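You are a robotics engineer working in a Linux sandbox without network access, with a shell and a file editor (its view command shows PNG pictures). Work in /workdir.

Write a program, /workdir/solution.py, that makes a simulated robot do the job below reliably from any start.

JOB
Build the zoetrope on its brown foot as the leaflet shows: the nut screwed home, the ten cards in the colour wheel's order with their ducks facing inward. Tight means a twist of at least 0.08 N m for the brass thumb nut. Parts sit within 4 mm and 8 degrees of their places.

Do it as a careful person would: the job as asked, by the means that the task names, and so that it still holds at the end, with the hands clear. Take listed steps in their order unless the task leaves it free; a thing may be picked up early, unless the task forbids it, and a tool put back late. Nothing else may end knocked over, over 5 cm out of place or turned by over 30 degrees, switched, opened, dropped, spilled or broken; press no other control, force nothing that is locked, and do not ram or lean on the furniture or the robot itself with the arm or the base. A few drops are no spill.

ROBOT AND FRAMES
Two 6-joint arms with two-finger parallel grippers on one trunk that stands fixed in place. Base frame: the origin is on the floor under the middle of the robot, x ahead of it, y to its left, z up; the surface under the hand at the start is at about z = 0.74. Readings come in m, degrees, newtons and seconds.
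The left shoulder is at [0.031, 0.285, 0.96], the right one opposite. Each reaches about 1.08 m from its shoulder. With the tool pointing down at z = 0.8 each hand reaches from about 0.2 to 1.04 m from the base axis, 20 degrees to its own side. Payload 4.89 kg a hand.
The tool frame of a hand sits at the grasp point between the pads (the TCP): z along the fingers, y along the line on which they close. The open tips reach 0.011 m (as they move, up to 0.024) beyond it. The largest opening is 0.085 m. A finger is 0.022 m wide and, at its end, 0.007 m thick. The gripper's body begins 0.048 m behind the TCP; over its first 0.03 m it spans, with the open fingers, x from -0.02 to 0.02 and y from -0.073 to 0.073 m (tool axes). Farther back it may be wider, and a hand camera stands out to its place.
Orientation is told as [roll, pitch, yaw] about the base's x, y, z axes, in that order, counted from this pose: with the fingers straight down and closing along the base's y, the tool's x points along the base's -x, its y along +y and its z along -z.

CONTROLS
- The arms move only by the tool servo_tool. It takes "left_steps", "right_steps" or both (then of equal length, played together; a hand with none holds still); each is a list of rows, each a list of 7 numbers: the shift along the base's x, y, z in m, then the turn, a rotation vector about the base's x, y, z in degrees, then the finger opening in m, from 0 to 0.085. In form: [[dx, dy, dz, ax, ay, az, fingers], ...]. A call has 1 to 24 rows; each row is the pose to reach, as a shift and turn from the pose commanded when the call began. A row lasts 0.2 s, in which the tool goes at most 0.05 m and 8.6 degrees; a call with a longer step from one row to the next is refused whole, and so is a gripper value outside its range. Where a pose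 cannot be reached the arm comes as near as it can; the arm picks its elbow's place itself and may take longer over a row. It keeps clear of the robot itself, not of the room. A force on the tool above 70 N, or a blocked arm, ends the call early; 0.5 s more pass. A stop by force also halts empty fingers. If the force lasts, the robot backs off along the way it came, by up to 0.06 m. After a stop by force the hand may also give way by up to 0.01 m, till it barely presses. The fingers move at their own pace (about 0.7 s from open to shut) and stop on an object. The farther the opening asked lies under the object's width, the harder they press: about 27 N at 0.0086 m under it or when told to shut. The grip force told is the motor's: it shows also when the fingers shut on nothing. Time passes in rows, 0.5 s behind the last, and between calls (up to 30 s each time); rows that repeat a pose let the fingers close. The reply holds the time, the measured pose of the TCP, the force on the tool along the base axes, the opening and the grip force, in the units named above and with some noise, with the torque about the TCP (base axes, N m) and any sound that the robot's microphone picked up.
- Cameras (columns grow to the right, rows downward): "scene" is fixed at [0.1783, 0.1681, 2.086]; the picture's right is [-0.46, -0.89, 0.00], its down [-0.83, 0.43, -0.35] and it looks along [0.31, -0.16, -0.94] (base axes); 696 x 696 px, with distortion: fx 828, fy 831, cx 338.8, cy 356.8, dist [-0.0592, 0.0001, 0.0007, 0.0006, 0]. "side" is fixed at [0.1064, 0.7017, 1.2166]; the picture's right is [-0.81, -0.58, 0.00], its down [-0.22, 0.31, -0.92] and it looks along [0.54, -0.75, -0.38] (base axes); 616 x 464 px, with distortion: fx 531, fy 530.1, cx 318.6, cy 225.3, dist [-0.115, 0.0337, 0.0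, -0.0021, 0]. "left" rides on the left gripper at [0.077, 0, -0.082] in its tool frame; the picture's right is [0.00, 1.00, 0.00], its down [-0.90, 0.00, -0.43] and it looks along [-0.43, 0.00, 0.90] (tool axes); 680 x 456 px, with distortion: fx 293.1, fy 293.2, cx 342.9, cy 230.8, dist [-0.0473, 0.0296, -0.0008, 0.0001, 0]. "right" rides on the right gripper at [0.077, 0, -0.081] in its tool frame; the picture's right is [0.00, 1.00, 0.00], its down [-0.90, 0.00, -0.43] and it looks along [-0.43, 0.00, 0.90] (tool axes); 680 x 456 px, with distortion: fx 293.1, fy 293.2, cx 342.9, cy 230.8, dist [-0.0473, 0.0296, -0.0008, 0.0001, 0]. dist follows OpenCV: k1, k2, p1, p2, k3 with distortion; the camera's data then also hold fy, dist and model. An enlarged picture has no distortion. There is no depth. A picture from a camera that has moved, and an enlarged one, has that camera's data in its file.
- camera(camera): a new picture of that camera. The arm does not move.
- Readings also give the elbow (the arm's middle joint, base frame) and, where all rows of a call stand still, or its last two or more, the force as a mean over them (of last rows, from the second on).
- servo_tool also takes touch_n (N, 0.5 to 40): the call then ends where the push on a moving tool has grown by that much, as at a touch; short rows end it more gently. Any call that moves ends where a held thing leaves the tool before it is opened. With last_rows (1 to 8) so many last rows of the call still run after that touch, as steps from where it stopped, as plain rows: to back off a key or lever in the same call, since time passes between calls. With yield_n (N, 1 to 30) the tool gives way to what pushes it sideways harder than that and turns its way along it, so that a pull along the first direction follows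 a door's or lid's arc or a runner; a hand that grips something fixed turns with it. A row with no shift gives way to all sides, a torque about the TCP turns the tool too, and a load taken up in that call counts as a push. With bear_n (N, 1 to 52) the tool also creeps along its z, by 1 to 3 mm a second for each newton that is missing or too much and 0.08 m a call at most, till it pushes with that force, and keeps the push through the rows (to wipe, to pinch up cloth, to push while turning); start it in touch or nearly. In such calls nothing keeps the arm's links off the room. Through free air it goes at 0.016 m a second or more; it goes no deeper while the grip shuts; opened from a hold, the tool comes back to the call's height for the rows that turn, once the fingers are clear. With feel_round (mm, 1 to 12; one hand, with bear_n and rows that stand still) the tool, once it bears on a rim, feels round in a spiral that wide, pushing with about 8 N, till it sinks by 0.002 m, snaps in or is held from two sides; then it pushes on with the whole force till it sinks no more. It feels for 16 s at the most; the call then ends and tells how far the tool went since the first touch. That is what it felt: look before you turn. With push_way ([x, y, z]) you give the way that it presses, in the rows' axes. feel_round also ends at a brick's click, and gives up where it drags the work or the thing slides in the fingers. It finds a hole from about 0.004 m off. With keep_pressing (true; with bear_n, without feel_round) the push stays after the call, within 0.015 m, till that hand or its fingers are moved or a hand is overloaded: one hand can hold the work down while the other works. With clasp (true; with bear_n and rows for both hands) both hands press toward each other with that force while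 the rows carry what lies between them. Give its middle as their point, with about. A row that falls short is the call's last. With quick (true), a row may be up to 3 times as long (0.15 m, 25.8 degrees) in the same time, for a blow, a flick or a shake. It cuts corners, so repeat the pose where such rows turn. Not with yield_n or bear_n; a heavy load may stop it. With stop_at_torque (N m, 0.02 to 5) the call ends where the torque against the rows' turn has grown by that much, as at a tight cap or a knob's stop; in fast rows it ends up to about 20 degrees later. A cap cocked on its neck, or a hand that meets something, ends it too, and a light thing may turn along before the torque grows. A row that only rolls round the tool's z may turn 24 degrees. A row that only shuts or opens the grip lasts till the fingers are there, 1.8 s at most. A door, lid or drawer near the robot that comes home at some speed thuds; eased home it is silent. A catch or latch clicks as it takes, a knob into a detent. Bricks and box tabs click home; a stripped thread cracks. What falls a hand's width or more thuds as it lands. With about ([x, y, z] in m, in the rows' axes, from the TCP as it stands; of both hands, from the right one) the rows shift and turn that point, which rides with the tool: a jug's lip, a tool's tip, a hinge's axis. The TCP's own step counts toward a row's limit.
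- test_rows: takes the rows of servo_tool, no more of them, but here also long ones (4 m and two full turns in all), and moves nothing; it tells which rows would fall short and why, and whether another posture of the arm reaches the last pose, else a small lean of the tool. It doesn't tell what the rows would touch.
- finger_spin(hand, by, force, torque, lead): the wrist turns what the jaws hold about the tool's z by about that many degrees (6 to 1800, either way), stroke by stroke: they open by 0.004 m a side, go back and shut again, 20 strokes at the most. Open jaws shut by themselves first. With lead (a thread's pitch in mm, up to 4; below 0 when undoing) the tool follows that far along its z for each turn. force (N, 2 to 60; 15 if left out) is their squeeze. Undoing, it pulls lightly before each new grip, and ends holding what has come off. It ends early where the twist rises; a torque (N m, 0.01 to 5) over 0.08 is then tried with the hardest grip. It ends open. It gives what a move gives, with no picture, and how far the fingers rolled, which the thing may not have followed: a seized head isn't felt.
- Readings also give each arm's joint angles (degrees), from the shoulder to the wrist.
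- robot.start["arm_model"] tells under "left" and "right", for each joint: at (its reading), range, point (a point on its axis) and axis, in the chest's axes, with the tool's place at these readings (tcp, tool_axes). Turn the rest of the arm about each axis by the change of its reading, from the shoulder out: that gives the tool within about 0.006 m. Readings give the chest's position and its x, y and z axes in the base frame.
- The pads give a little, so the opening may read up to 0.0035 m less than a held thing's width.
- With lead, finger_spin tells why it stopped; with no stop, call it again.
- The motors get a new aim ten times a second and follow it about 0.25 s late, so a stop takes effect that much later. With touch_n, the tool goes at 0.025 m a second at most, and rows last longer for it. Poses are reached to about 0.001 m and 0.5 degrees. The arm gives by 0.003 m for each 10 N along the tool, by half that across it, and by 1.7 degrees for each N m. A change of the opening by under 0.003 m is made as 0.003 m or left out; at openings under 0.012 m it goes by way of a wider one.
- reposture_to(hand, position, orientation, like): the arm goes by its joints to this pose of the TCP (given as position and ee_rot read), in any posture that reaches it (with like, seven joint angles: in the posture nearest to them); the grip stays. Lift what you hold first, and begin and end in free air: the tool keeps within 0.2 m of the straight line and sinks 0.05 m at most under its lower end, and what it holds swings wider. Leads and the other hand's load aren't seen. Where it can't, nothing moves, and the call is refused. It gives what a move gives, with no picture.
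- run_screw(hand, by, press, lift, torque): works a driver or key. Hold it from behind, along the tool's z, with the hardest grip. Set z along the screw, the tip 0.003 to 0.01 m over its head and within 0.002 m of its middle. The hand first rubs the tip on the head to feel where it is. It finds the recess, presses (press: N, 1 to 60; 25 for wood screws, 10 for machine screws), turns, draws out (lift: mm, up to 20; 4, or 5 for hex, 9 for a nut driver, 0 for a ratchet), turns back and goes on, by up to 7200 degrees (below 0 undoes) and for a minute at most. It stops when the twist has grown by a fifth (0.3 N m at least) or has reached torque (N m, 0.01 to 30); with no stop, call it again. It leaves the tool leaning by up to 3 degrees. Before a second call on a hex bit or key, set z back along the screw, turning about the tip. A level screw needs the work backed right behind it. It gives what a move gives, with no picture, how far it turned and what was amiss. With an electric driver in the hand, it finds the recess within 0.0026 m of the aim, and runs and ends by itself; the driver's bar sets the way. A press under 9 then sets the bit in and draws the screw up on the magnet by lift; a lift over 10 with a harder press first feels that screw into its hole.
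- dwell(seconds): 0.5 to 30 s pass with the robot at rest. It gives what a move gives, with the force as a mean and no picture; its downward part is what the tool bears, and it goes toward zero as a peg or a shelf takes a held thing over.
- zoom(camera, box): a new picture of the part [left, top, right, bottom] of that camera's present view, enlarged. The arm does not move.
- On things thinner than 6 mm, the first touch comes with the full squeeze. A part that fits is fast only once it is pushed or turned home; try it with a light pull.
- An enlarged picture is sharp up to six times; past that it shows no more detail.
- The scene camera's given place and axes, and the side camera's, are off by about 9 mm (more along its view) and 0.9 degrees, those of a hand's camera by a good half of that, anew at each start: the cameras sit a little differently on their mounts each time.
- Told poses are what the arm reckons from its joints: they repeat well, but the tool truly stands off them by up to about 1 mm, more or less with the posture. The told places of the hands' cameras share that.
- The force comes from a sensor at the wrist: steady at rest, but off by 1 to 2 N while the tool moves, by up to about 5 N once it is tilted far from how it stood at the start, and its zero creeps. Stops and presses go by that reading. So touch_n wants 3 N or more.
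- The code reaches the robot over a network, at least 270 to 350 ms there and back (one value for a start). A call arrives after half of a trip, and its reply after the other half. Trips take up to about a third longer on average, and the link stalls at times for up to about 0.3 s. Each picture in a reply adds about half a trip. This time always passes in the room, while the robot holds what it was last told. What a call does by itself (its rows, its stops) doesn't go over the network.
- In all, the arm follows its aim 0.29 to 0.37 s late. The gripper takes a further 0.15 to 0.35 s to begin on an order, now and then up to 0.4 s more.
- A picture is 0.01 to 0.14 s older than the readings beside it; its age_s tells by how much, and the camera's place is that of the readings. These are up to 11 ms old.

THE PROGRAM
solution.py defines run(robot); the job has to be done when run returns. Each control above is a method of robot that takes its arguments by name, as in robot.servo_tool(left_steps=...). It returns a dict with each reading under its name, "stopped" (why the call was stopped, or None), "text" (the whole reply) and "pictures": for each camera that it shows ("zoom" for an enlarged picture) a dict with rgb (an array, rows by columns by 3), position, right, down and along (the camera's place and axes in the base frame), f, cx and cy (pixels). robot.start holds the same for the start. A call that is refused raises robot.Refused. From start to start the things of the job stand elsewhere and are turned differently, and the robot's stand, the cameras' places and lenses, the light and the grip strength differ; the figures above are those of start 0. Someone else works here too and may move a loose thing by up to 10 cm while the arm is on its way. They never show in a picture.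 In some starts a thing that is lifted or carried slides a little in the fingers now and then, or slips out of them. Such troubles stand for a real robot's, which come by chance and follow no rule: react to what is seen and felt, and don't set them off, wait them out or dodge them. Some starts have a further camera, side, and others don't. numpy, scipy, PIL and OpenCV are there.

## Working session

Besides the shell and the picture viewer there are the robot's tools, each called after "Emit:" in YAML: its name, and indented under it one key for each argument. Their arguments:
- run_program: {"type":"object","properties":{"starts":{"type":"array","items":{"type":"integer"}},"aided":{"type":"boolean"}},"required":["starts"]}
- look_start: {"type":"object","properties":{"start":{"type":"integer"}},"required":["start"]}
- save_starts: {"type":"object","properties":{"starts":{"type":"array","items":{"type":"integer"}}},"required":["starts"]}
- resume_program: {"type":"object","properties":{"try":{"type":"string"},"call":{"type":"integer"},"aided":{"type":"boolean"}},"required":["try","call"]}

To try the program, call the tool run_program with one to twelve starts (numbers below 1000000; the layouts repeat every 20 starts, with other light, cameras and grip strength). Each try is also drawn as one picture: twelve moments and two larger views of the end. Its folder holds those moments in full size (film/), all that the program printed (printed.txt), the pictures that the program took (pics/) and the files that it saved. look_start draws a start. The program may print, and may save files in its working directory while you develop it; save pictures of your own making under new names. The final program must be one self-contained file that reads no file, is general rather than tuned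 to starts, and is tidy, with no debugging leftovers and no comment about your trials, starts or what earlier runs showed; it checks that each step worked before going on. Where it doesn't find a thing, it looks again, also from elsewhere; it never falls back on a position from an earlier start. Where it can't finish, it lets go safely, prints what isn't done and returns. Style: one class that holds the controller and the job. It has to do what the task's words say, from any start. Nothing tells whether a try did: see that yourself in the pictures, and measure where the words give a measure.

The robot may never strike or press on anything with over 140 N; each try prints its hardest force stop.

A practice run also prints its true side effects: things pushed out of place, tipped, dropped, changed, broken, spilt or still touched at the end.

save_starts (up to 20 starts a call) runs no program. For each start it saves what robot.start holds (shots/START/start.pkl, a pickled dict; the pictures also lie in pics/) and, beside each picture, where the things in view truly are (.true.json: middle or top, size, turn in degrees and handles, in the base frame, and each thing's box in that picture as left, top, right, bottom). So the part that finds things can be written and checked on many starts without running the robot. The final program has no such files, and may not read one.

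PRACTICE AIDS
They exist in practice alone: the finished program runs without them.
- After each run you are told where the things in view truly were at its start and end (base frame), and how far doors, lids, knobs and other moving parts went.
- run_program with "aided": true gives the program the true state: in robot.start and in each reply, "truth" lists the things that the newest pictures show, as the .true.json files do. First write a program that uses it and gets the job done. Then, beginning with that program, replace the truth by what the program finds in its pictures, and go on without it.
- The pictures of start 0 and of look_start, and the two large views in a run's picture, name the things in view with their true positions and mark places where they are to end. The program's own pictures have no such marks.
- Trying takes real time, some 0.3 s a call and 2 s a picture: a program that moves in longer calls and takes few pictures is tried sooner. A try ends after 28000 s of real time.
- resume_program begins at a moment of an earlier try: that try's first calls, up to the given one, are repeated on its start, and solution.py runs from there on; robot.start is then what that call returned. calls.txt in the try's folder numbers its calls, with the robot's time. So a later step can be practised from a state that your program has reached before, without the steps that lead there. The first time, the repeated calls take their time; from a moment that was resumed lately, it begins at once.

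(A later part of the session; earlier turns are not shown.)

View /workdir/dev/m.jpg

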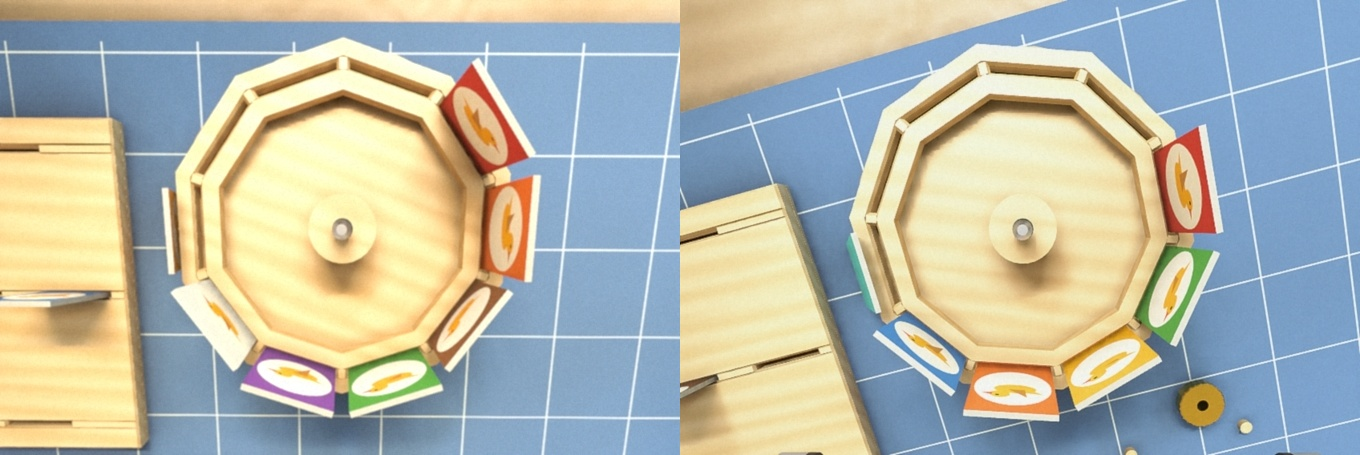

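```bash
cd /workdir; ls; ls dev dev/src; wc -l dev/src/*.py dev/sol.py; cat dev/build.sh; cat solution.py
```

```text
dev
pics
runs
shots
solution.py
start0
dev:
C.pkl
D.pkl
R.pkl
RF.pkl
__pycache__
base.py
base2.py
build.sh
calls.py
cams.pkl
cams9.pkl
d1.txt
d2.txt
data.py
dump.py
dump2.py
ed.py
edge_401.pkl
edge_407.pkl
edge_408.pkl
edge_409.pkl
edge_416.pkl
edge_418.pkl
harness.py
lean.py
m.jpg
m2.jpg
mont.py
nut.py
o1.png
o1.txt
o16.png
o2.txt
o3.png
rows.pkl
scene_0.jpg
scene_12.jpg
scene_18.jpg
scene_6.jpg
set2_221.pkl
set2_222.pkl
set2_223.pkl
set2_224.pkl
set2_226.pkl
set2_228.pkl
set2_230.pkl
set2_233.pkl
set2_238.pkl
set_221.pkl
set_222.pkl
set_223.pkl
set_224.pkl
set_226.pkl
set_228.pkl
set_229.pkl
set_230.pkl
set_231.pkl
set_233.pkl
set_238.pkl
sheet.py
show.sh
side_0.jpg
side_12.jpg
side_18.jpg
side_6.jpg
slides.py
sol.py
sol012.py
sol015.py
sol016.py
sol017.py
sol021.py
src
src_018
src_old
t1.py
t10.py
t11.py
t12.py
t13.py
t14.py
t15.py
t16.py
t17.py
t18.py
t19.py
t2.py
t20.py
t21.py
t22.py
t23.py
t24.py
t25.py
t26.py
t27.py
t28.py
t29.py
t3.py
t30.py
t31.py
t32.py
t33.py
t34.py
t35.py
t36.py
t37.py
t38.py
t39.py
t4.py
t40.py
t41.py
t42.py
t43.py
t44.py
t45.py
t46.py
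t47.py
t48.py
t5.py
t6.py
t7.py
t8.py
t9.py
top_500.pkl
top_503.pkl
top_506.pkl
top_511.pkl
tr.py
vis.py
wrap016.py
wrap018.py
wrap021.py

dev/src:
a_head.py
a_parts.py
a_search.py
b_robot.py
c_job.py
   248 dev/src/a_head.py
   324 dev/src/a_parts.py
   116 dev/src/a_search.py
   369 dev/src/b_robot.py
   751 dev/src/c_job.py
  1808 dev/sol.py
  3616 total
#!/bin/bash
cd /workdir/dev; cat src/*.py > sol.py
import sys, traceback, pickle, copy
sys.path.insert(0,'/workdir/dev')
from sol021 import *
from harness import Rec, Dropper
np.set_printoptions(precision=4,suppress=True,linewidth=200,legacy='1.25')
NAMES=dict(bead='bearing bead',disc='drum disc',washer='thick washer',nut='brass thumb nut',band='drum band')
def pk(v):
    v=copy.copy(v); v.rgb=v.rgb.astype(np.uint8); v.hidden=v.hidden.astype(np.uint8); return v
class Z(Zoetrope):
    def C(self):
        C=np.array(self.robot.truth['zoetrope foot']['centre'])-self.axis; C[2]=.756; return C
    def true(self,colour):
        T=[{**t,'p':np.array(t['centre'])-self.C()} for t in self.robot.now if t['name']==NAMES.get(colour,'picture card')]
        if colour in NAMES: return T[0] if T else None
        return T[list(COLOURS).index(colour)] if len(T)==10 else None
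    def note(self,colour,views,point,place,share):
        t=self.true(colour); self.looks+=1
        if self.looks>14: raise RuntimeError('too long')
        if t is None: print('FOUND ?',(place[:3,3]*1000).round(),share); return
        print('FOUND',self.robot.k,colour,'err %.1f share %.2f'%(np.linalg.norm(t['p']-place[:3,3])*1e3,share),(t['p']*1000).round(),t['yaw'],t['tilt'])
        pickle.dump((colour,point,[pk(v) for v in views],t,dict(self.rack),dict(self.standing),self.axis,dict(self.board),self.mount),self.f); self.f.flush()
    def build(self):
        self.set_up(); self.read_rack()
        self.travel("right", self.within_reach("right", tool_pose([0.09, -0.2, 0.23])))
        self.survey.append(self.look("right")); self.take_stock(); self.view_spindle("right")
        for name in ("bead","disc"):
            self.mount_part(name); self.done.append(name)
        order=['red']+[str(c) for c in self.rng.permutation(list(COLOURS)[1:])]; first=int(self.rng.integers(1,5))
        way=self.next_slot("right",order); watch=self.watch_from("left")
        for i,colour in enumerate(order[:first+4]):
            n=len(self.standing); self.looks=0
            if not self.take_card(colour): print('no card',colour); return
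            if i>=first: self.dropper.hand="right"; self.dropper.left=int(self.rng.integers(8,26))
            if self.set_card(colour,watch,way,False): way=STATION; continue
            self.next_slot("right",order)
            if len(self.standing)<=i:
                self.recover_card(colour); self.view_spindle("left")
                way=self.next_slot("left",order); watch=self.watch_from("left"); ok=self.set_card(colour,watch,way,False); t=self.true(colour); print('RECOVERED',colour,ok,t and ((t['p']*1000).round(),t['tilt'],round(wrap(t['yaw']+90-bearing(t['p']-self.axis)))))
                if not ok: return
            way=self.next_slot("right",order); watch=self.watch_from("left")
def run(robot):
    keep=sys.stdout; sys.stdout=open('dbg.txt','w',buffering=1); msg='ok'
    d=Dropper(robot); r=Rec(d); z=Z(r); z.dropper=d; z.rng=np.random.default_rng(int(abs(r.start['left_position'][0])*1e6+abs(r.start['right_position'][1])*1e4)); z.f=open('found.pkl','wb')
    try: z.run()
    except Exception as e: traceback.print_exc(file=sys.stdout); msg=repr(e)
    r.save(); sys.stdout=keep; print(msg, z.done[-1:])
```

```bash
cd /workdir/dev; cat src/a_head.py
```

```text
"""Builds the zoetrope: bead, disc, washer, nut, ten cards and band, in the leaflet's order.

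All places are in the board's frame: origin at the middle of the mat's top, x toward the
leaflet, y toward the colour wheel. The mat's printed grid gives each hand camera's pose in
that frame, and every part is measured where it lies and again in the hand.
"""
from itertools import product
from types import SimpleNamespace

import cv2
import numpy as np
from scipy.ndimage import uniform_filter
from scipy.optimize import least_squares, linear_sum_assignment
from scipy.spatial import cKDTree
from scipy.spatial.transform import Rotation

HANDS = ("left", "right")
SIDE = {"left": 1.0, "right": -1.0}
DOWN = np.diag([-1.0, 1.0, -1.0])
UP = np.array([0.0, 0.0, 1.0])
FACING = np.array([0.0, 1.0, 0.0])  # where a card's duck looks, in the card's own frame
WIDE = 0.085

# The kit, in metres.
BOARD_THICKNESS = 0.016
MAT = np.array([0.164, 0.399])
CELL = np.array([0.049697, 0.049875])
MAT_COLOUR = np.array([0.787, 1.0, 1.243])
FOOT_PLACE, FOOT_RADIUS, FOOT_TOP = np.array([-0.06, 0.0, 0.0]), 0.055, 0.026
SHOULDER, THREAD_START, TIP, TIP_RADIUS = 0.088, 0.095, 0.101, 0.0021
NUT_TORQUE, STROKE = 0.12, 276.0
PARTS = {  # heights: of its wall's edges, of the fingertips on it, and of its underside when mounted
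    "bead": SimpleNamespace(radius=0.011, height=0.014, hole=0.0043, wall=(0.0, 0.014), pinch=0.005, seat=0.026),
    "disc": SimpleNamespace(radius=0.014, height=0.040, hole=0.0043, wall=(0.005, 0.04), pinch=0.017, seat=0.040),
    "washer": SimpleNamespace(radius=0.013, height=0.008, hole=0.0043, wall=(0.0, 0.008), pinch=0.002, seat=0.080),
    "nut": SimpleNamespace(radius=0.0128, height=0.014, hole=0.0033, wall=(0.0046, 0.0134), pinch=0.004, seat=0.089),
}
DISC_RADIUS, RIM, SLOT_RADIUS, SLOT_FLOOR = 0.079, 0.015, 0.066, 0.005
BAND_OUTER, BAND_INNER, BAND_HEIGHT, BAND_PINCH = 0.0746, 0.0721, 0.024, 0.009
CARD_WIDTH, CARD_THICKNESS, CARD_HEIGHT, CARD_PINCH = 0.036, 0.0024, 0.072, 0.026
DRUM = PARTS["disc"].seat
BAND_SEAT, CARD_TOPS = DRUM + RIM, DRUM + SLOT_FLOOR + CARD_HEIGHT
STATION = -90.0  # the bearing from the spindle at which the cards are put in
RACK_CORNERS, RACK_TOP, RACK_FLOOR = np.array([[-0.116, -0.351], [0.064, -0.118]]), 0.016, 0.004
RACK_ROWS = {-0.1: (-0.175, -0.235, -0.295), -0.025: (-0.145, -0.205, -0.265, -0.325), 0.05: (-0.175, -0.235, -0.295)}
PEGS = ((0.08, 0.035), (0.08, 0.105))
WHEEL = np.array([-0.0785, 0.3385, 0.0])
COLOURS = {  # redness and blueness on a card; brightness, redness and blueness on the wheel
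    "red": ((1.00, -0.12), (-0.34, 0.77, -0.05)), "orange": ((0.59, -0.73), (0.18, 0.26, -0.34)),
    "yellow": ((0.24, -0.95), (0.44, -0.01, -0.45)), "green": ((-0.56, -0.68), (0.40, -0.53, -0.59)),
    "teal": ((-0.95, -0.08), (0.41, -0.87, -0.01)), "blue": ((-0.61, 0.38), (0.25, -0.49, 0.25)),
    "purple": ((0.35, 0.60), (-0.15, 0.34, 0.57)), "pink": ((0.41, 0.19), (0.28, 0.16, 0.15)),
    "brown": ((0.37, -0.43), (-0.12, 0.30, -0.33)), "white": ((0.00, 0.00), (0.47, -0.03, 0.04)),
}


# ---------------------------------------------------------------- geometry

def pose(position=(0, 0, 0), rotation=np.eye(3)):
    matrix = np.eye(4)
    matrix[:3, :3] = rotation
    matrix[:3, 3] = position
    return matrix


def turn(yaw=0.0, roll=0.0, pitch=0.0):
    return Rotation.from_euler("xyz", [roll, pitch, yaw], degrees=True).as_matrix()


def tool_pose(position, yaw=0.0, roll=0.0, pitch=0.0):
    return pose(position, turn(yaw, roll, pitch) @ DOWN)


def tool_angles(tool):
    """Yaw, roll and pitch of a tool pose."""
    roll, pitch, yaw = Rotation.from_matrix(tool[:3, :3] @ DOWN).as_euler("xyz", degrees=True)
    return np.array([yaw, roll, pitch])


def motion(six):
    """The pose for a shift and a rotation vector."""
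    return pose(six[:3], Rotation.from_rotvec(six[3:6]).as_matrix())


def six_of(matrix):
    return np.r_[matrix[:3, 3], Rotation.from_matrix(matrix[:3, :3]).as_rotvec()]


def shifted(matrix, shift):
    return pose(shift) @ matrix


def apply(matrix, points):
    return np.asarray(points) @ matrix[:3, :3].T + matrix[:3, 3]


def inverse(matrix):
    return pose(-matrix[:3, :3].T @ matrix[:3, 3], matrix[:3, :3].T)


def heading(degrees):
    angle = np.radians(degrees)
    return np.stack([np.cos(angle), np.sin(angle), np.zeros_like(angle)], -1)


def bearing(vector):
    return np.degrees(np.arctan2(vector[1], vector[0]))


def wrap(degrees, period=360.0):
    return (degrees + period / 2) % period - period / 2


def tilt_of(matrix):
    return np.degrees(np.arccos(np.clip(matrix[2, 2], -1, 1)))


def segment(start, end, step):
    """An outline, as rows of point and tangent, along a straight line."""
    start, end = np.asarray(start, float), np.asarray(end, float)
    length = np.linalg.norm(end - start)
    count = max(2, int(round(length / step)))
    points = start + (np.arange(count)[:, None] + 0.5) / count * (end - start)
    return np.hstack([points, np.tile((end - start) / length, (count, 1))])


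def circle(radius, height, count=72):
    angles = np.arange(count) * 360.0 / count
    return np.hstack([radius * heading(angles) + height * UP, heading(angles + 90)])


def grid_outline():
    """The mat's printed lines, without their crossings."""
    xs, ys = np.arange(-3, 4) * CELL[0] - 0.00025, (np.arange(16) - 7.5) * CELL[1] - 0.00025
    lines = [segment((x, a + 0.004, 0), (x, b - 0.004, 0), 0.006) for x in xs for a, b in zip(ys, ys[1:])]
    lines += [segment((a + 0.004, y, 0), (b - 0.004, y, 0), 0.006) for y in ys for a, b in zip(xs, xs[1:])]
    return np.vstack(lines)


# ---------------------------------------------------------------- pictures

def make_view(picture):
    """A picture with its camera's pose as the robot tells it."""
    u, _, v = np.linalg.svd(np.array([picture["right"], picture["down"], picture["along"]]).T)
    told = pose(picture["position"], u @ v)
    return SimpleNamespace(rgb=np.asarray(picture["rgb"], np.float32), told=told, pose=told, f=picture["f"],
                           centre=np.array([picture["cx"], picture["cy"]]) - 0.5, hidden=None, white=None)


def project(view, points):
    local = (np.asarray(points) - view.pose[:3, 3]) @ view.pose[:3, :3]
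    return local[..., :2] / np.maximum(local[..., 2:], 1e-4) * view.f + view.centre


def sample(image, pixels, outside=np.nan):
    flat = np.clip(pixels, -9, 9999).astype(np.float32).reshape(-1, pixels.shape[-2], 2)
    values = cv2.remap(image, flat, None, cv2.INTER_LINEAR, borderValue=[outside] * 4)
    return values.reshape(pixels.shape[:-1] + image.shape[2:])


def in_sight(view, pixels):
    """Whether these pixels lie in the picture and clear of the camera's own gripper."""
    hidden = view.hidden if view.hidden is not None else np.zeros(view.rgb.shape[:2], np.float32)
    return sample(hidden, pixels, 1.0) < 0.01


def plane_points(middle, half, step):
    """A level raster of points round a middle."""
    xs, ys = (np.arange(-round(h / step), round(h / step) + 1) * step for h in half)
    return np.stack([*np.meshgrid(xs, ys, indexing="ij"), np.zeros((len(xs), len(ys)))], -1) + middle


def blueness(rgb):
    return (rgb[..., 2] - rgb[..., 0]) / (rgb[..., 2] + rgb[..., 0] + 20)


def find_lines(profile, offsets, scale):
    """Where a thin bright line on blue crosses each profile, and whether one does."""
    flank = np.maximum(3.0, 0.0016 * scale)[:, None]
    left, middle, right = profile(offsets - flank), profile(offsets), profile(offsets + flank)
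    on_mat = (blueness(left) > 0.07) & (blueness(right) > 0.07) & (np.abs(left - right).max(-1) < 25)
    strength = np.nan_to_num(np.where(on_mat, middle[..., 0] - np.maximum(left[..., 0], right[..., 0]), 0))
    found = offsets[np.arange(len(offsets)), strength.argmax(1)]
    for _ in range(2):
        near = found[:, None] + np.linspace(-1, 1, 15) * flank
        red = np.nan_to_num(profile(near)[..., 0])
        red -= np.maximum(red[:, :1], red[:, -1:])
        red = np.clip(red - 0.15 * red.max(1, keepdims=True), 0, None) + 1e-6
        found = (red * near).sum(1) / red.sum(1)
    return found, strength.max(1) > 10


def match_outline(view, outline, placement, reach, finder):
    """Pairs outline points with image features that lie within reach, across the outline."""
    points = apply(placement, outline[:, :3])
    pixels = project(view, points)
    seen = in_sight(view, pixels[None])[0]
    outline, points, pixels = outline[seen], points[seen], pixels[seen]
    if not len(points):
        return None
    along = project(view, points + 1e-4 * outline[:, 3:6] @ placement[:3, :3].T) - pixels
    along /= np.linalg.norm(along, axis=1, keepdims=True) + 1e-12
    across = along[:, ::-1] * [-1, 1]
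    scale = view.f / ((points - view.pose[:3, 3]) @ view.pose[:3, 2])

    def profile(offsets):
        line = pixels[:, None] + offsets[..., None] * across[:, None]
        return sum(sample(view.rgb, line + k * along[:, None]) for k in (-1.5, 0, 1.5)) / 3

    span = np.maximum(reach * scale, 2.0)
    found, good = finder(profile, span[:, None] * np.linspace(-1, 1, 41), scale)
    return SimpleNamespace(view=view, points=outline[good, :3], across=across[good], scale=scale[good],
                           pixels=(pixels + found[:, None] * across)[good], looked=len(points))


def fit_outline(views, outline, guess, slack, reaches, finder, start=None):
    """Refines a thing's pose so that its outline meets the pictures.

    slack holds the expected errors of the guess along and about its own axes (m, degrees).
    Returns the pose, how many points agree with it, and their share of those in sight.
    """
    slack = np.r_[slack[:3], np.radians(slack[3:])]
    change = np.zeros(6) if start is None else six_of(inverse(guess) @ start) / slack
    for reach in reaches:
        placement = guess @ motion(change * slack)
        matches = [match_outline(view, outline(view, placement) if callable(outline) else outline,
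                                 placement, reach, finder) for view in views]
        matches = [m for m in matches if m is not None]
        if sum(len(m.points) for m in matches) < 12:
            return guess, 0, 0.0
        noise = np.concatenate([np.maximum(0.3, 0.15 * reach * m.scale) for m in matches])

        def misses(trial):
            there = guess @ motion(trial * slack)
            return np.concatenate([((project(m.view, apply(there, m.points)) - m.pixels) * m.across).sum(1)
                                   for m in matches]) / noise

        for _ in range(6):
            error = misses(change)
            slopes = np.stack([(misses(change + 1e-3 * axis) - error) / 1e-3 for axis in np.eye(6)], 1)
            weighted = slopes.T * (0.25 / (1 + error ** 2) ** 1.5)
            change = change - np.linalg.solve(weighted @ slopes + np.eye(6), weighted @ error + change)
    agree = int((np.abs(misses(change)) < 2).sum())
    return guess @ motion(change * slack), agree, agree / sum(m.looked for m in matches)


def best_of(fits):
    return max(fits, key=lambda fit: fit[2])
```

```bash
cd /workdir/dev; cat src/a_parts.py
```

```text
# ---------------------------------------------------------------- the parts in pictures

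PIVOT = pose([0, 0, 0.004])  # a card leans about this point of it
SLOT = pose([SLOT_RADIUS, 0, SLOT_FLOOR], turn(90)) @ PIVOT


def white_of(view):
    """The colour that a grey as bright as the mat would have in this view."""
    pixels = project(view, plane_points(np.zeros(3), MAT, 0.005))
    colours = sample(view.rgb, pixels, 0.0)[in_sight(view, pixels)]
    colours = colours[blueness(colours) > 0.08]
    return (np.median(colours, 0) + 8) / MAT_COLOUR if len(colours) > 30 else np.full(3, 150.0)


def tones(view, rgb):
    """Brightness, redness and blueness on a log scale, free of the exposure and the colour cast."""
    level = np.log((rgb + 8) / view.white)
    return level[..., 1], *(np.clip(level[..., k] - level[..., 1], -1.1, 1.1) for k in (0, 2))


def ramp(value, zero, one):
    return np.clip((value - zero) / (one - zero), 0, 1)


def likeness(view, rgb, name):
    """How well colours suit a part, from 0 to 1."""
    light, red, blue = tones(view, rgb)
    if name == "bead":
        return ramp(light, 0.1, 0.3) * ramp(np.hypot(red, blue), 0.22, 0.12)
    if name == "washer":
        return (0.6 + 0.4 * ramp(light, -0.1, -0.3)) * ramp(np.hypot(red, blue), 0.22, 0.12)
    if name == "nut":
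        return ramp(blue, -0.65, -0.85) * ramp(red, 0.55, 0.45)
    if name == "band":
        return ramp(red, 0.45, 0.75) * ramp(blue, -0.4, -0.25)
    return ramp(light, -0.05, 0.2) * ramp(red - blue, -0.15, -0.02)


def ring_mean(image, inner, outer, step):
    reach = int(outer / step) + 1
    distance = np.hypot(*np.mgrid[-reach:reach + 1, -reach:reach + 1]) * step
    kernel = ((distance >= inner) & (distance <= outer)).astype(np.float32)
    return cv2.filter2D(image.astype(np.float32), -1, kernel / kernel.sum())


def darkness(rgb, size):
    """How much darker than its surroundings each pixel of a thin feature is."""
    green = np.log(rgb[..., 1] + 8)
    return cv2.morphologyEx(green, cv2.MORPH_BLACKHAT, np.ones((size, size), np.uint8))


def score_map(view, name, points, step):
    """How much each point of a level raster looks like the middle of the part's top."""
    pixels = project(view, points)
    seen = in_sight(view, pixels)
    rgb = sample(view.rgb, pixels, 0.0)
    like = likeness(view, rgb, name) * seen
    if name == "band":
        score = 1.5 * (ring_mean(like, 0.070, 0.078, step) - ring_mean(like, 0, 0.05, step))
        return score, ring_mean(seen, 0.07, 0.078, step) > 0.6
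    if name == "disc":
        slots = ramp(darkness(rgb, 5), 0.05, 0.3) * seen
        score = 2 * (ring_mean(slots, 0.062, 0.071, step) - ring_mean(slots, 0.02, 0.048, step))
        return score * ring_mean(like, 0, 0.052, step), ring_mean(seen, 0.06, 0.07, step) > 0.7
    part = PARTS[name]
    score = ring_mean(like, part.hole + 0.001, part.radius - 0.001, step)
    score -= ring_mean(like, part.radius + 0.004, part.radius + 0.008, step)
    score -= (0.2 if name == "washer" else 0.6) * ring_mean(like, 0, part.hole - 0.001, step)
    if name == "washer":
        score *= 1 - 0.6 * (np.linalg.norm((points - WHEEL)[..., :2], axis=-1) < 0.02)
    return score, ring_mean(seen, 0, part.radius, step) > 0.95


def terrain(points, with_disc):
    """The height of what a loose thing would lie on at each of these places."""
    flat = points[..., :2]
    floor = np.where((np.abs(flat) < MAT + 0.002).all(-1), 0.0, -BOARD_THICKNESS)
    floor[((flat > RACK_CORNERS[0]) & (flat < RACK_CORNERS[1])).all(-1)] = RACK_TOP
    floor[np.linalg.norm(flat - FOOT_PLACE[:2], axis=-1) < FOOT_RADIUS] = DRUM + SLOT_FLOOR if with_disc else FOOT_TOP
    return floor


def candidates(views, name, with_disc, middle=(0, 0), half=(0.3, 0.5)):
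    """The likeliest places for a part, best first."""
    step = 0.002 if name in ("band", "disc") else 0.001
    top = {"band": BAND_HEIGHT / 2, "disc": RIM}.get(name) or PARTS[name].height
    points = plane_points(np.array([*middle[:2], top]), half, step)
    floors = terrain(points, with_disc)
    score = np.zeros(floors.shape, np.float32)
    for floor in np.unique(floors):
        maps = [score_map(view, name, points + floor * UP, step) for view in views]
        total = sum(np.clip(score, 0, None) ** 2 * seen for score, seen in maps)
        score[floors == floor] = np.sqrt(total / np.maximum(sum(seen for _, seen in maps), 1))[floors == floor]
    peaks = np.argwhere((score == cv2.dilate(score, np.ones((25, 25), np.uint8))) & (score > 0.15))
    peaks = sorted(peaks.tolist(), key=lambda peak: -score[peak[0], peak[1]])
    print('   cand', name, [((points[i, j][:2] * 1000).round().tolist(), floors[i, j], round(float(score[i, j]), 2)) for i, j in peaks[:3]])  #DBG
    return [points[i, j] + (floors[i, j] - top) * UP for i, j in peaks]


def edge_finder(measure=None, least=0.06):
    """Finds the step in each profile: any change of colour, or a fall of the measure from inside to outside."""
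    def finder(profile, offsets, scale):
        inside, outside = profile(offsets - 1), profile(offsets + 1)
        if measure is None:
            step = np.linalg.norm(np.log((inside + 30) / (outside + 30)), axis=-1)
        else:
            step = measure(inside) - measure(outside)
        step = np.nan_to_num(step)
        rows = np.arange(len(step))
        best = (step * np.exp(-0.5 * np.linspace(-1, 1, step.shape[1]) ** 2)).argmax(1)
        weight = np.clip(step - 0.6 * step[rows, best, None], 0, None) + 1e-9
        weight *= np.abs(offsets - offsets[rows, best, None]) < 2.5
        good = (step[rows, best] > least) & (best > 0) & (best < step.shape[1] - 1)
        return (weight * offsets).sum(1) / weight.sum(1), good
    return finder


def brightness(rgb):
    return np.log(rgb.mean(-1) + 30)


def redness(rgb):
    return np.log((rgb[..., 0] + 20) / (rgb[..., 1] + 20))


def reversed_outline(outline):
    return outline * [1, 1, 1, -1, -1, -1]


def wall_faces_camera(view, placement, outline):
    camera = apply(inverse(placement), view.pose[:3, 3])
    return ((camera - outline[:, :3])[:, :2] * outline[:, :2]).sum(1) > 0


def ring_outline(name):
    part = PARTS[name]

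    def outline(view, placement):
        lower, upper = (circle(part.radius, height) for height in part.wall)
        return np.vstack([upper, circle(part.hole, part.height, 36), lower[wall_faces_camera(view, placement, lower)]])
    return outline


def band_outline(view, placement):
    """The edges between the band's red and what lies behind it."""
    outer, inner = circle(BAND_OUTER, 0, 180), reversed_outline(circle(BAND_INNER, 0, 180))
    outer[:, 2] = np.where(wall_faces_camera(view, placement, outer), 0, BAND_HEIGHT)
    inner[:, 2] = np.where(wall_faces_camera(view, placement, inner), BAND_HEIGHT, 0)
    return np.vstack([outer, inner])


def decagon(apothem, height, half=0.015, step=0.004):
    """The middle stretch of each of ten sides, the first of which faces along x."""
    side = segment((apothem, -half, height), (apothem, half, height), step)
    return np.vstack([np.hstack([side[:, :3] @ turn(36 * k).T, side[:, 3:] @ turn(36 * k).T]) for k in range(10)])


def disc_outline():
    """The edges of the rim's bright top, of the slots below it and of the hub's hole."""
    falling = [decagon(0.075, RIM), decagon(0.0633, RIM), decagon(0.0646, RIM - 0.002)]
    rising = [decagon(0.056, RIM), decagon(0.0687, RIM), decagon(0.0674, RIM - 0.002),
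              circle(PARTS["disc"].hole, PARTS["disc"].height, 36)]
    return np.vstack(falling + [reversed_outline(edge) for edge in rising])


def leanings(degrees):
    """No lean, and a lean by each of these angles toward eight sides."""
    return [np.eye(3)] + [Rotation.from_rotvec(angle * heading(way), degrees=True).as_matrix()
                          for angle in degrees for way in range(0, 360, 45)]


def raster(*ranges):
    """The motions for every combination of shifts along x, y, z (m) and turns about them (degrees)."""
    six = np.stack(np.meshgrid(*ranges, indexing="ij"), -1).reshape(-1, 6).astype(float)
    motions = np.tile(np.eye(4), (len(six), 1, 1))
    motions[:, :3, 3], motions[:, :3, :3] = six[:, :3], Rotation.from_rotvec(six[:, 3:], degrees=True).as_matrix()
    return motions


def spread(half, step):
    return np.arange(-round(half / step), round(half / step) + 1) * step


def placed(places, points):
    """The points as they lie for each of many poses."""
    return points @ places[:, :3, :3].transpose(0, 2, 1) + places[:, None, :3, 3]


def edge_scores(view, outline, guesses, width, normal=UP, plain=False):
    """For each guess, how much of its outline, which lies across this normal, runs along a change of colour.

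    With plain, only those points count that have one and the same colour on their inner side.
    """
    scale = view.f / ((guesses[len(guesses) // 2, :3, 3] - view.pose[:3, 3]) @ view.pose[:3, 2])
    level = cv2.GaussianBlur(np.log(view.rgb + 30), (0, 0), max(0.7, 0.4 * width * scale))
    outward = width * np.cross(outline[:, 3:], normal)
    scores = []
    for batch in np.array_split(guesses, len(guesses) // 2000 + 1):
        pixels = [project(view, placed(batch, outline[:, :3] + side)) for side in (-outward, outward)]
        inside, outside = (sample(level, side) for side in pixels)
        score = np.tanh(np.linalg.norm(inside - outside, axis=-1) / 0.25) * in_sight(view, pixels[0])
        if plain:
            score *= np.exp(-np.square((inside - np.median(inside, 1, keepdims=True)) / 0.25).sum(-1))
        scores.append(np.nan_to_num(score).mean(1))
    return np.concatenate(scores)


def best_guess(view, outline, guesses, *how):
    return guesses[edge_scores(view, outline, guesses, *how).argmax()]


def fit_ring(view, name, guess, slack, motions):
    outline = ring_outline(name)
    start = best_guess(view, outline(view, guess)[::2], guess @ motions, 0.0007)
    return fit_outline([view], outline, guess, slack, (0.002, 0.001, 0.0007), edge_finder(), start)


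def card_outline():
    """The edges round the coloured part of a card's face: its foot, its sides and the white oval's rim."""
    x, y, angles = CARD_WIDTH / 2, CARD_THICKNESS / 2, np.radians(np.arange(190, 351, 8))
    oval = np.c_[0.0165 * np.cos(angles), np.full(len(angles), y), 0.0418 + 0.0225 * np.sin(angles)]
    along = np.gradient(oval, axis=0)
    return np.vstack([segment((-x, y, 0.003), (-x, y, CARD_HEIGHT), 0.002), segment((x, y, CARD_HEIGHT), (x, y, 0.003), 0.002),
                      segment((x - 0.003, y, 0), (0.003 - x, y, 0), 0.001),
                      np.hstack([oval, along / np.linalg.norm(along, axis=1, keepdims=True)])])


def fit_card(view, guess, motions, slack):
    outline = card_outline()
    start = best_guess(view, outline, guess @ motions, 0.0008, FACING, True)
    return fit_outline([view], outline[outline[:, 2] < 0.04], guess, slack, (0.0015, 0.001, 0.0006),
                       edge_finder(least=0.03), start)


def fit_card_edge(view, guess):
    """Corrects the plane of a card that the camera sees edge on against the mat."""
    x, y = -CARD_WIDTH / 2, CARD_THICKNESS / 2 + 0.0002
    outline = np.vstack([segment((x, y, 0.03), (x, y, 0.004), 0.001), segment((x, -y, 0.004), (x, -y, 0.03), 0.001)])
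    return fit_outline([view], outline, guess, [1e-5, 0.001, 1e-5, 0.01, 0.01, 0.01], (0.002, 0.001, 0.0008),
                       edge_finder(lambda rgb: -blueness(rgb), 0.03))


def card_colour(view, place, heights):
    """Redness and blueness of a card's face at these heights on it, or None if they are not in sight."""
    points = [[x, CARD_THICKNESS / 2, z] for x in np.linspace(-0.014, 0.014, 9) for z in heights]
    pixels = project(view, apply(place, points))[None]
    colours = sample(view.rgb, pixels)[in_sight(view, pixels)]
    return np.array(tones(view, np.median(colours, 0))[1:]) if len(colours) > 5 else None


def colour_miss(tone, colour, palest):
    """How far redness and blueness lie from a card's colour, which the light may have paled or deepened."""
    known = np.array(COLOURS[colour][0])
    share = np.clip(tone @ known / (known @ known + 1e-6), palest, 2.5)
    return np.linalg.norm(tone - share[..., None] * known, axis=-1)


def cards_in_drum(view, axis):
    """The outward lean of each card that a view down the axis shows in the drum, by its bearing.

    A card tells by its edges, and by hiding the outer half of the rim.
    """
    x, y, leans = CARD_WIDTH / 2, CARD_THICKNESS / 2, spread(7, 0.5)
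    top = np.vstack([segment((-x, side, CARD_HEIGHT), (x, side, CARD_HEIGHT), 0.003) for side in (-y, y)])
    sides = np.vstack([segment((side, y, 0.02), (side, y, CARD_HEIGHT), 0.004) for side in (-x, x)])
    drums = pose(axis + DRUM * UP) @ raster(0, 0, 0, 0, 0, range(360))
    places = (drums[:, None] @ SLOT @ raster(spread(0.001, 0.001), 0, 0, leans, 0, 0) @ inverse(PIVOT)).reshape(-1, 4, 4)
    scores = (edge_scores(view, top, places, 0.0007) * edge_scores(view, sides, places, 0.001, FACING)).reshape(360, -1)
    first = np.square(scores.max(1)).reshape(10, 36).sum(0).argmax()
    rims = (placed(drums, segment((x, -0.015, RIM), (x, 0.015, RIM), 0.001)[:, :3]) for x in (0.0595, 0.072))
    inner, outer = (np.log(sample(view.rgb, project(view, rim), 0.0) + 30) for rim in rims)
    signs = scores.max(1) + 2 * np.minimum(np.linalg.norm(inner - outer, axis=-1).mean(1), 0.2)
    print('   drum scores', signs[first::36].round(2))  #DBG
    return {way: leans[scores[way].argmax() % len(leans)] for way in range(first, 360, 36) if signs[way] > 0.78}


def name_colours(samples, kind):
    """Gives each of ten samples its own colour's name; also returns the worst mismatch."""
    known = np.array([values[kind] for values in COLOURS.values()])
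    cost = np.linalg.norm(np.array(samples)[:, None] - known, axis=-1)
    rows, columns = linear_sum_assignment(cost ** 2)
    return [list(COLOURS)[k] for k in columns], cost[rows, columns].max()


def fit_band(views, guess, slack):
    return fit_outline(views, band_outline, guess, slack, (0.016, 0.008, 0.004, 0.002, 0.001),
                       edge_finder(redness, 0.12))


def disc_on_axis(view, axis):
    """The level pose on the axis at which the disc's outline fits into the mat's blue."""
    places = pose(axis + DRUM * UP) @ raster(0, 0, np.arange(0, 0.05, 0.002), 0, 0, 0)
    rings = (project(view, placed(places, circle(radius, RIM)[:, :3])) for radius in (0.074, 0.080))
    inner, outer = (blueness(sample(view.rgb, ring, 0.0)).mean(1) for ring in rings)
    return places[(outer - inner).argmax()]


def fit_disc(view, guess, slack):
    """The disc's pose: first roughly by the dark slots, then exactly by the edges."""
    scale = view.f / ((guess[:3, 3] - view.pose[:3, 3]) @ view.pose[:3, 2])
    dark = cv2.GaussianBlur(ramp(darkness(view.rgb, int(0.008 * scale) | 1), 0.05, 0.5), (0, 0), 0.0008 * scale)
    slots = decagon(SLOT_RADIUS, RIM - 0.002, 0.018, 0.006)[:, :3]
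    dividers = SLOT_RADIUS / np.cos(np.radians(18)) * heading(np.arange(18, 360, 36)) + RIM * UP

    def ranked(places):
        slot, divider = (sample(dark, project(view, placed(places, marks)), 0.0).mean(1) for marks in (slots, dividers))
        return places[np.argsort(0.3 * divider - slot)]

    shifts = spread(slack[0], 0.002)
    level = raster(shifts, shifts, 0, 0, 0, range(-18, 18, 4))
    starts = [ranked(guess @ pose(rotation=lean) @ level)[:3] for lean in leanings([10] if slack[3] > 4 else [])]
    fits = []
    for place in ranked(np.concatenate(starts))[:8]:
        for size in (1.0, 1.0, 1.0, 0.5, 0.5):
            steps = np.minimum(slack, size * np.array([0.001, 0.001, 0.002, 1.5, 1.5, 1.5]))
            place = ranked(place @ raster(*np.outer(steps, [0, -1, 1])))[0]
        turned = guess @ pose(rotation=turn(bearing((inverse(guess) @ place)[:3, 0])))
        fits.append(fit_outline([view], disc_outline(), turned, slack, (0.0015, 0.001, 0.0006, 0.0006),
                                edge_finder(brightness, 0.02), place))
        if fits[-1][2] > 0.6:
            break
    return best_of(fits)
```

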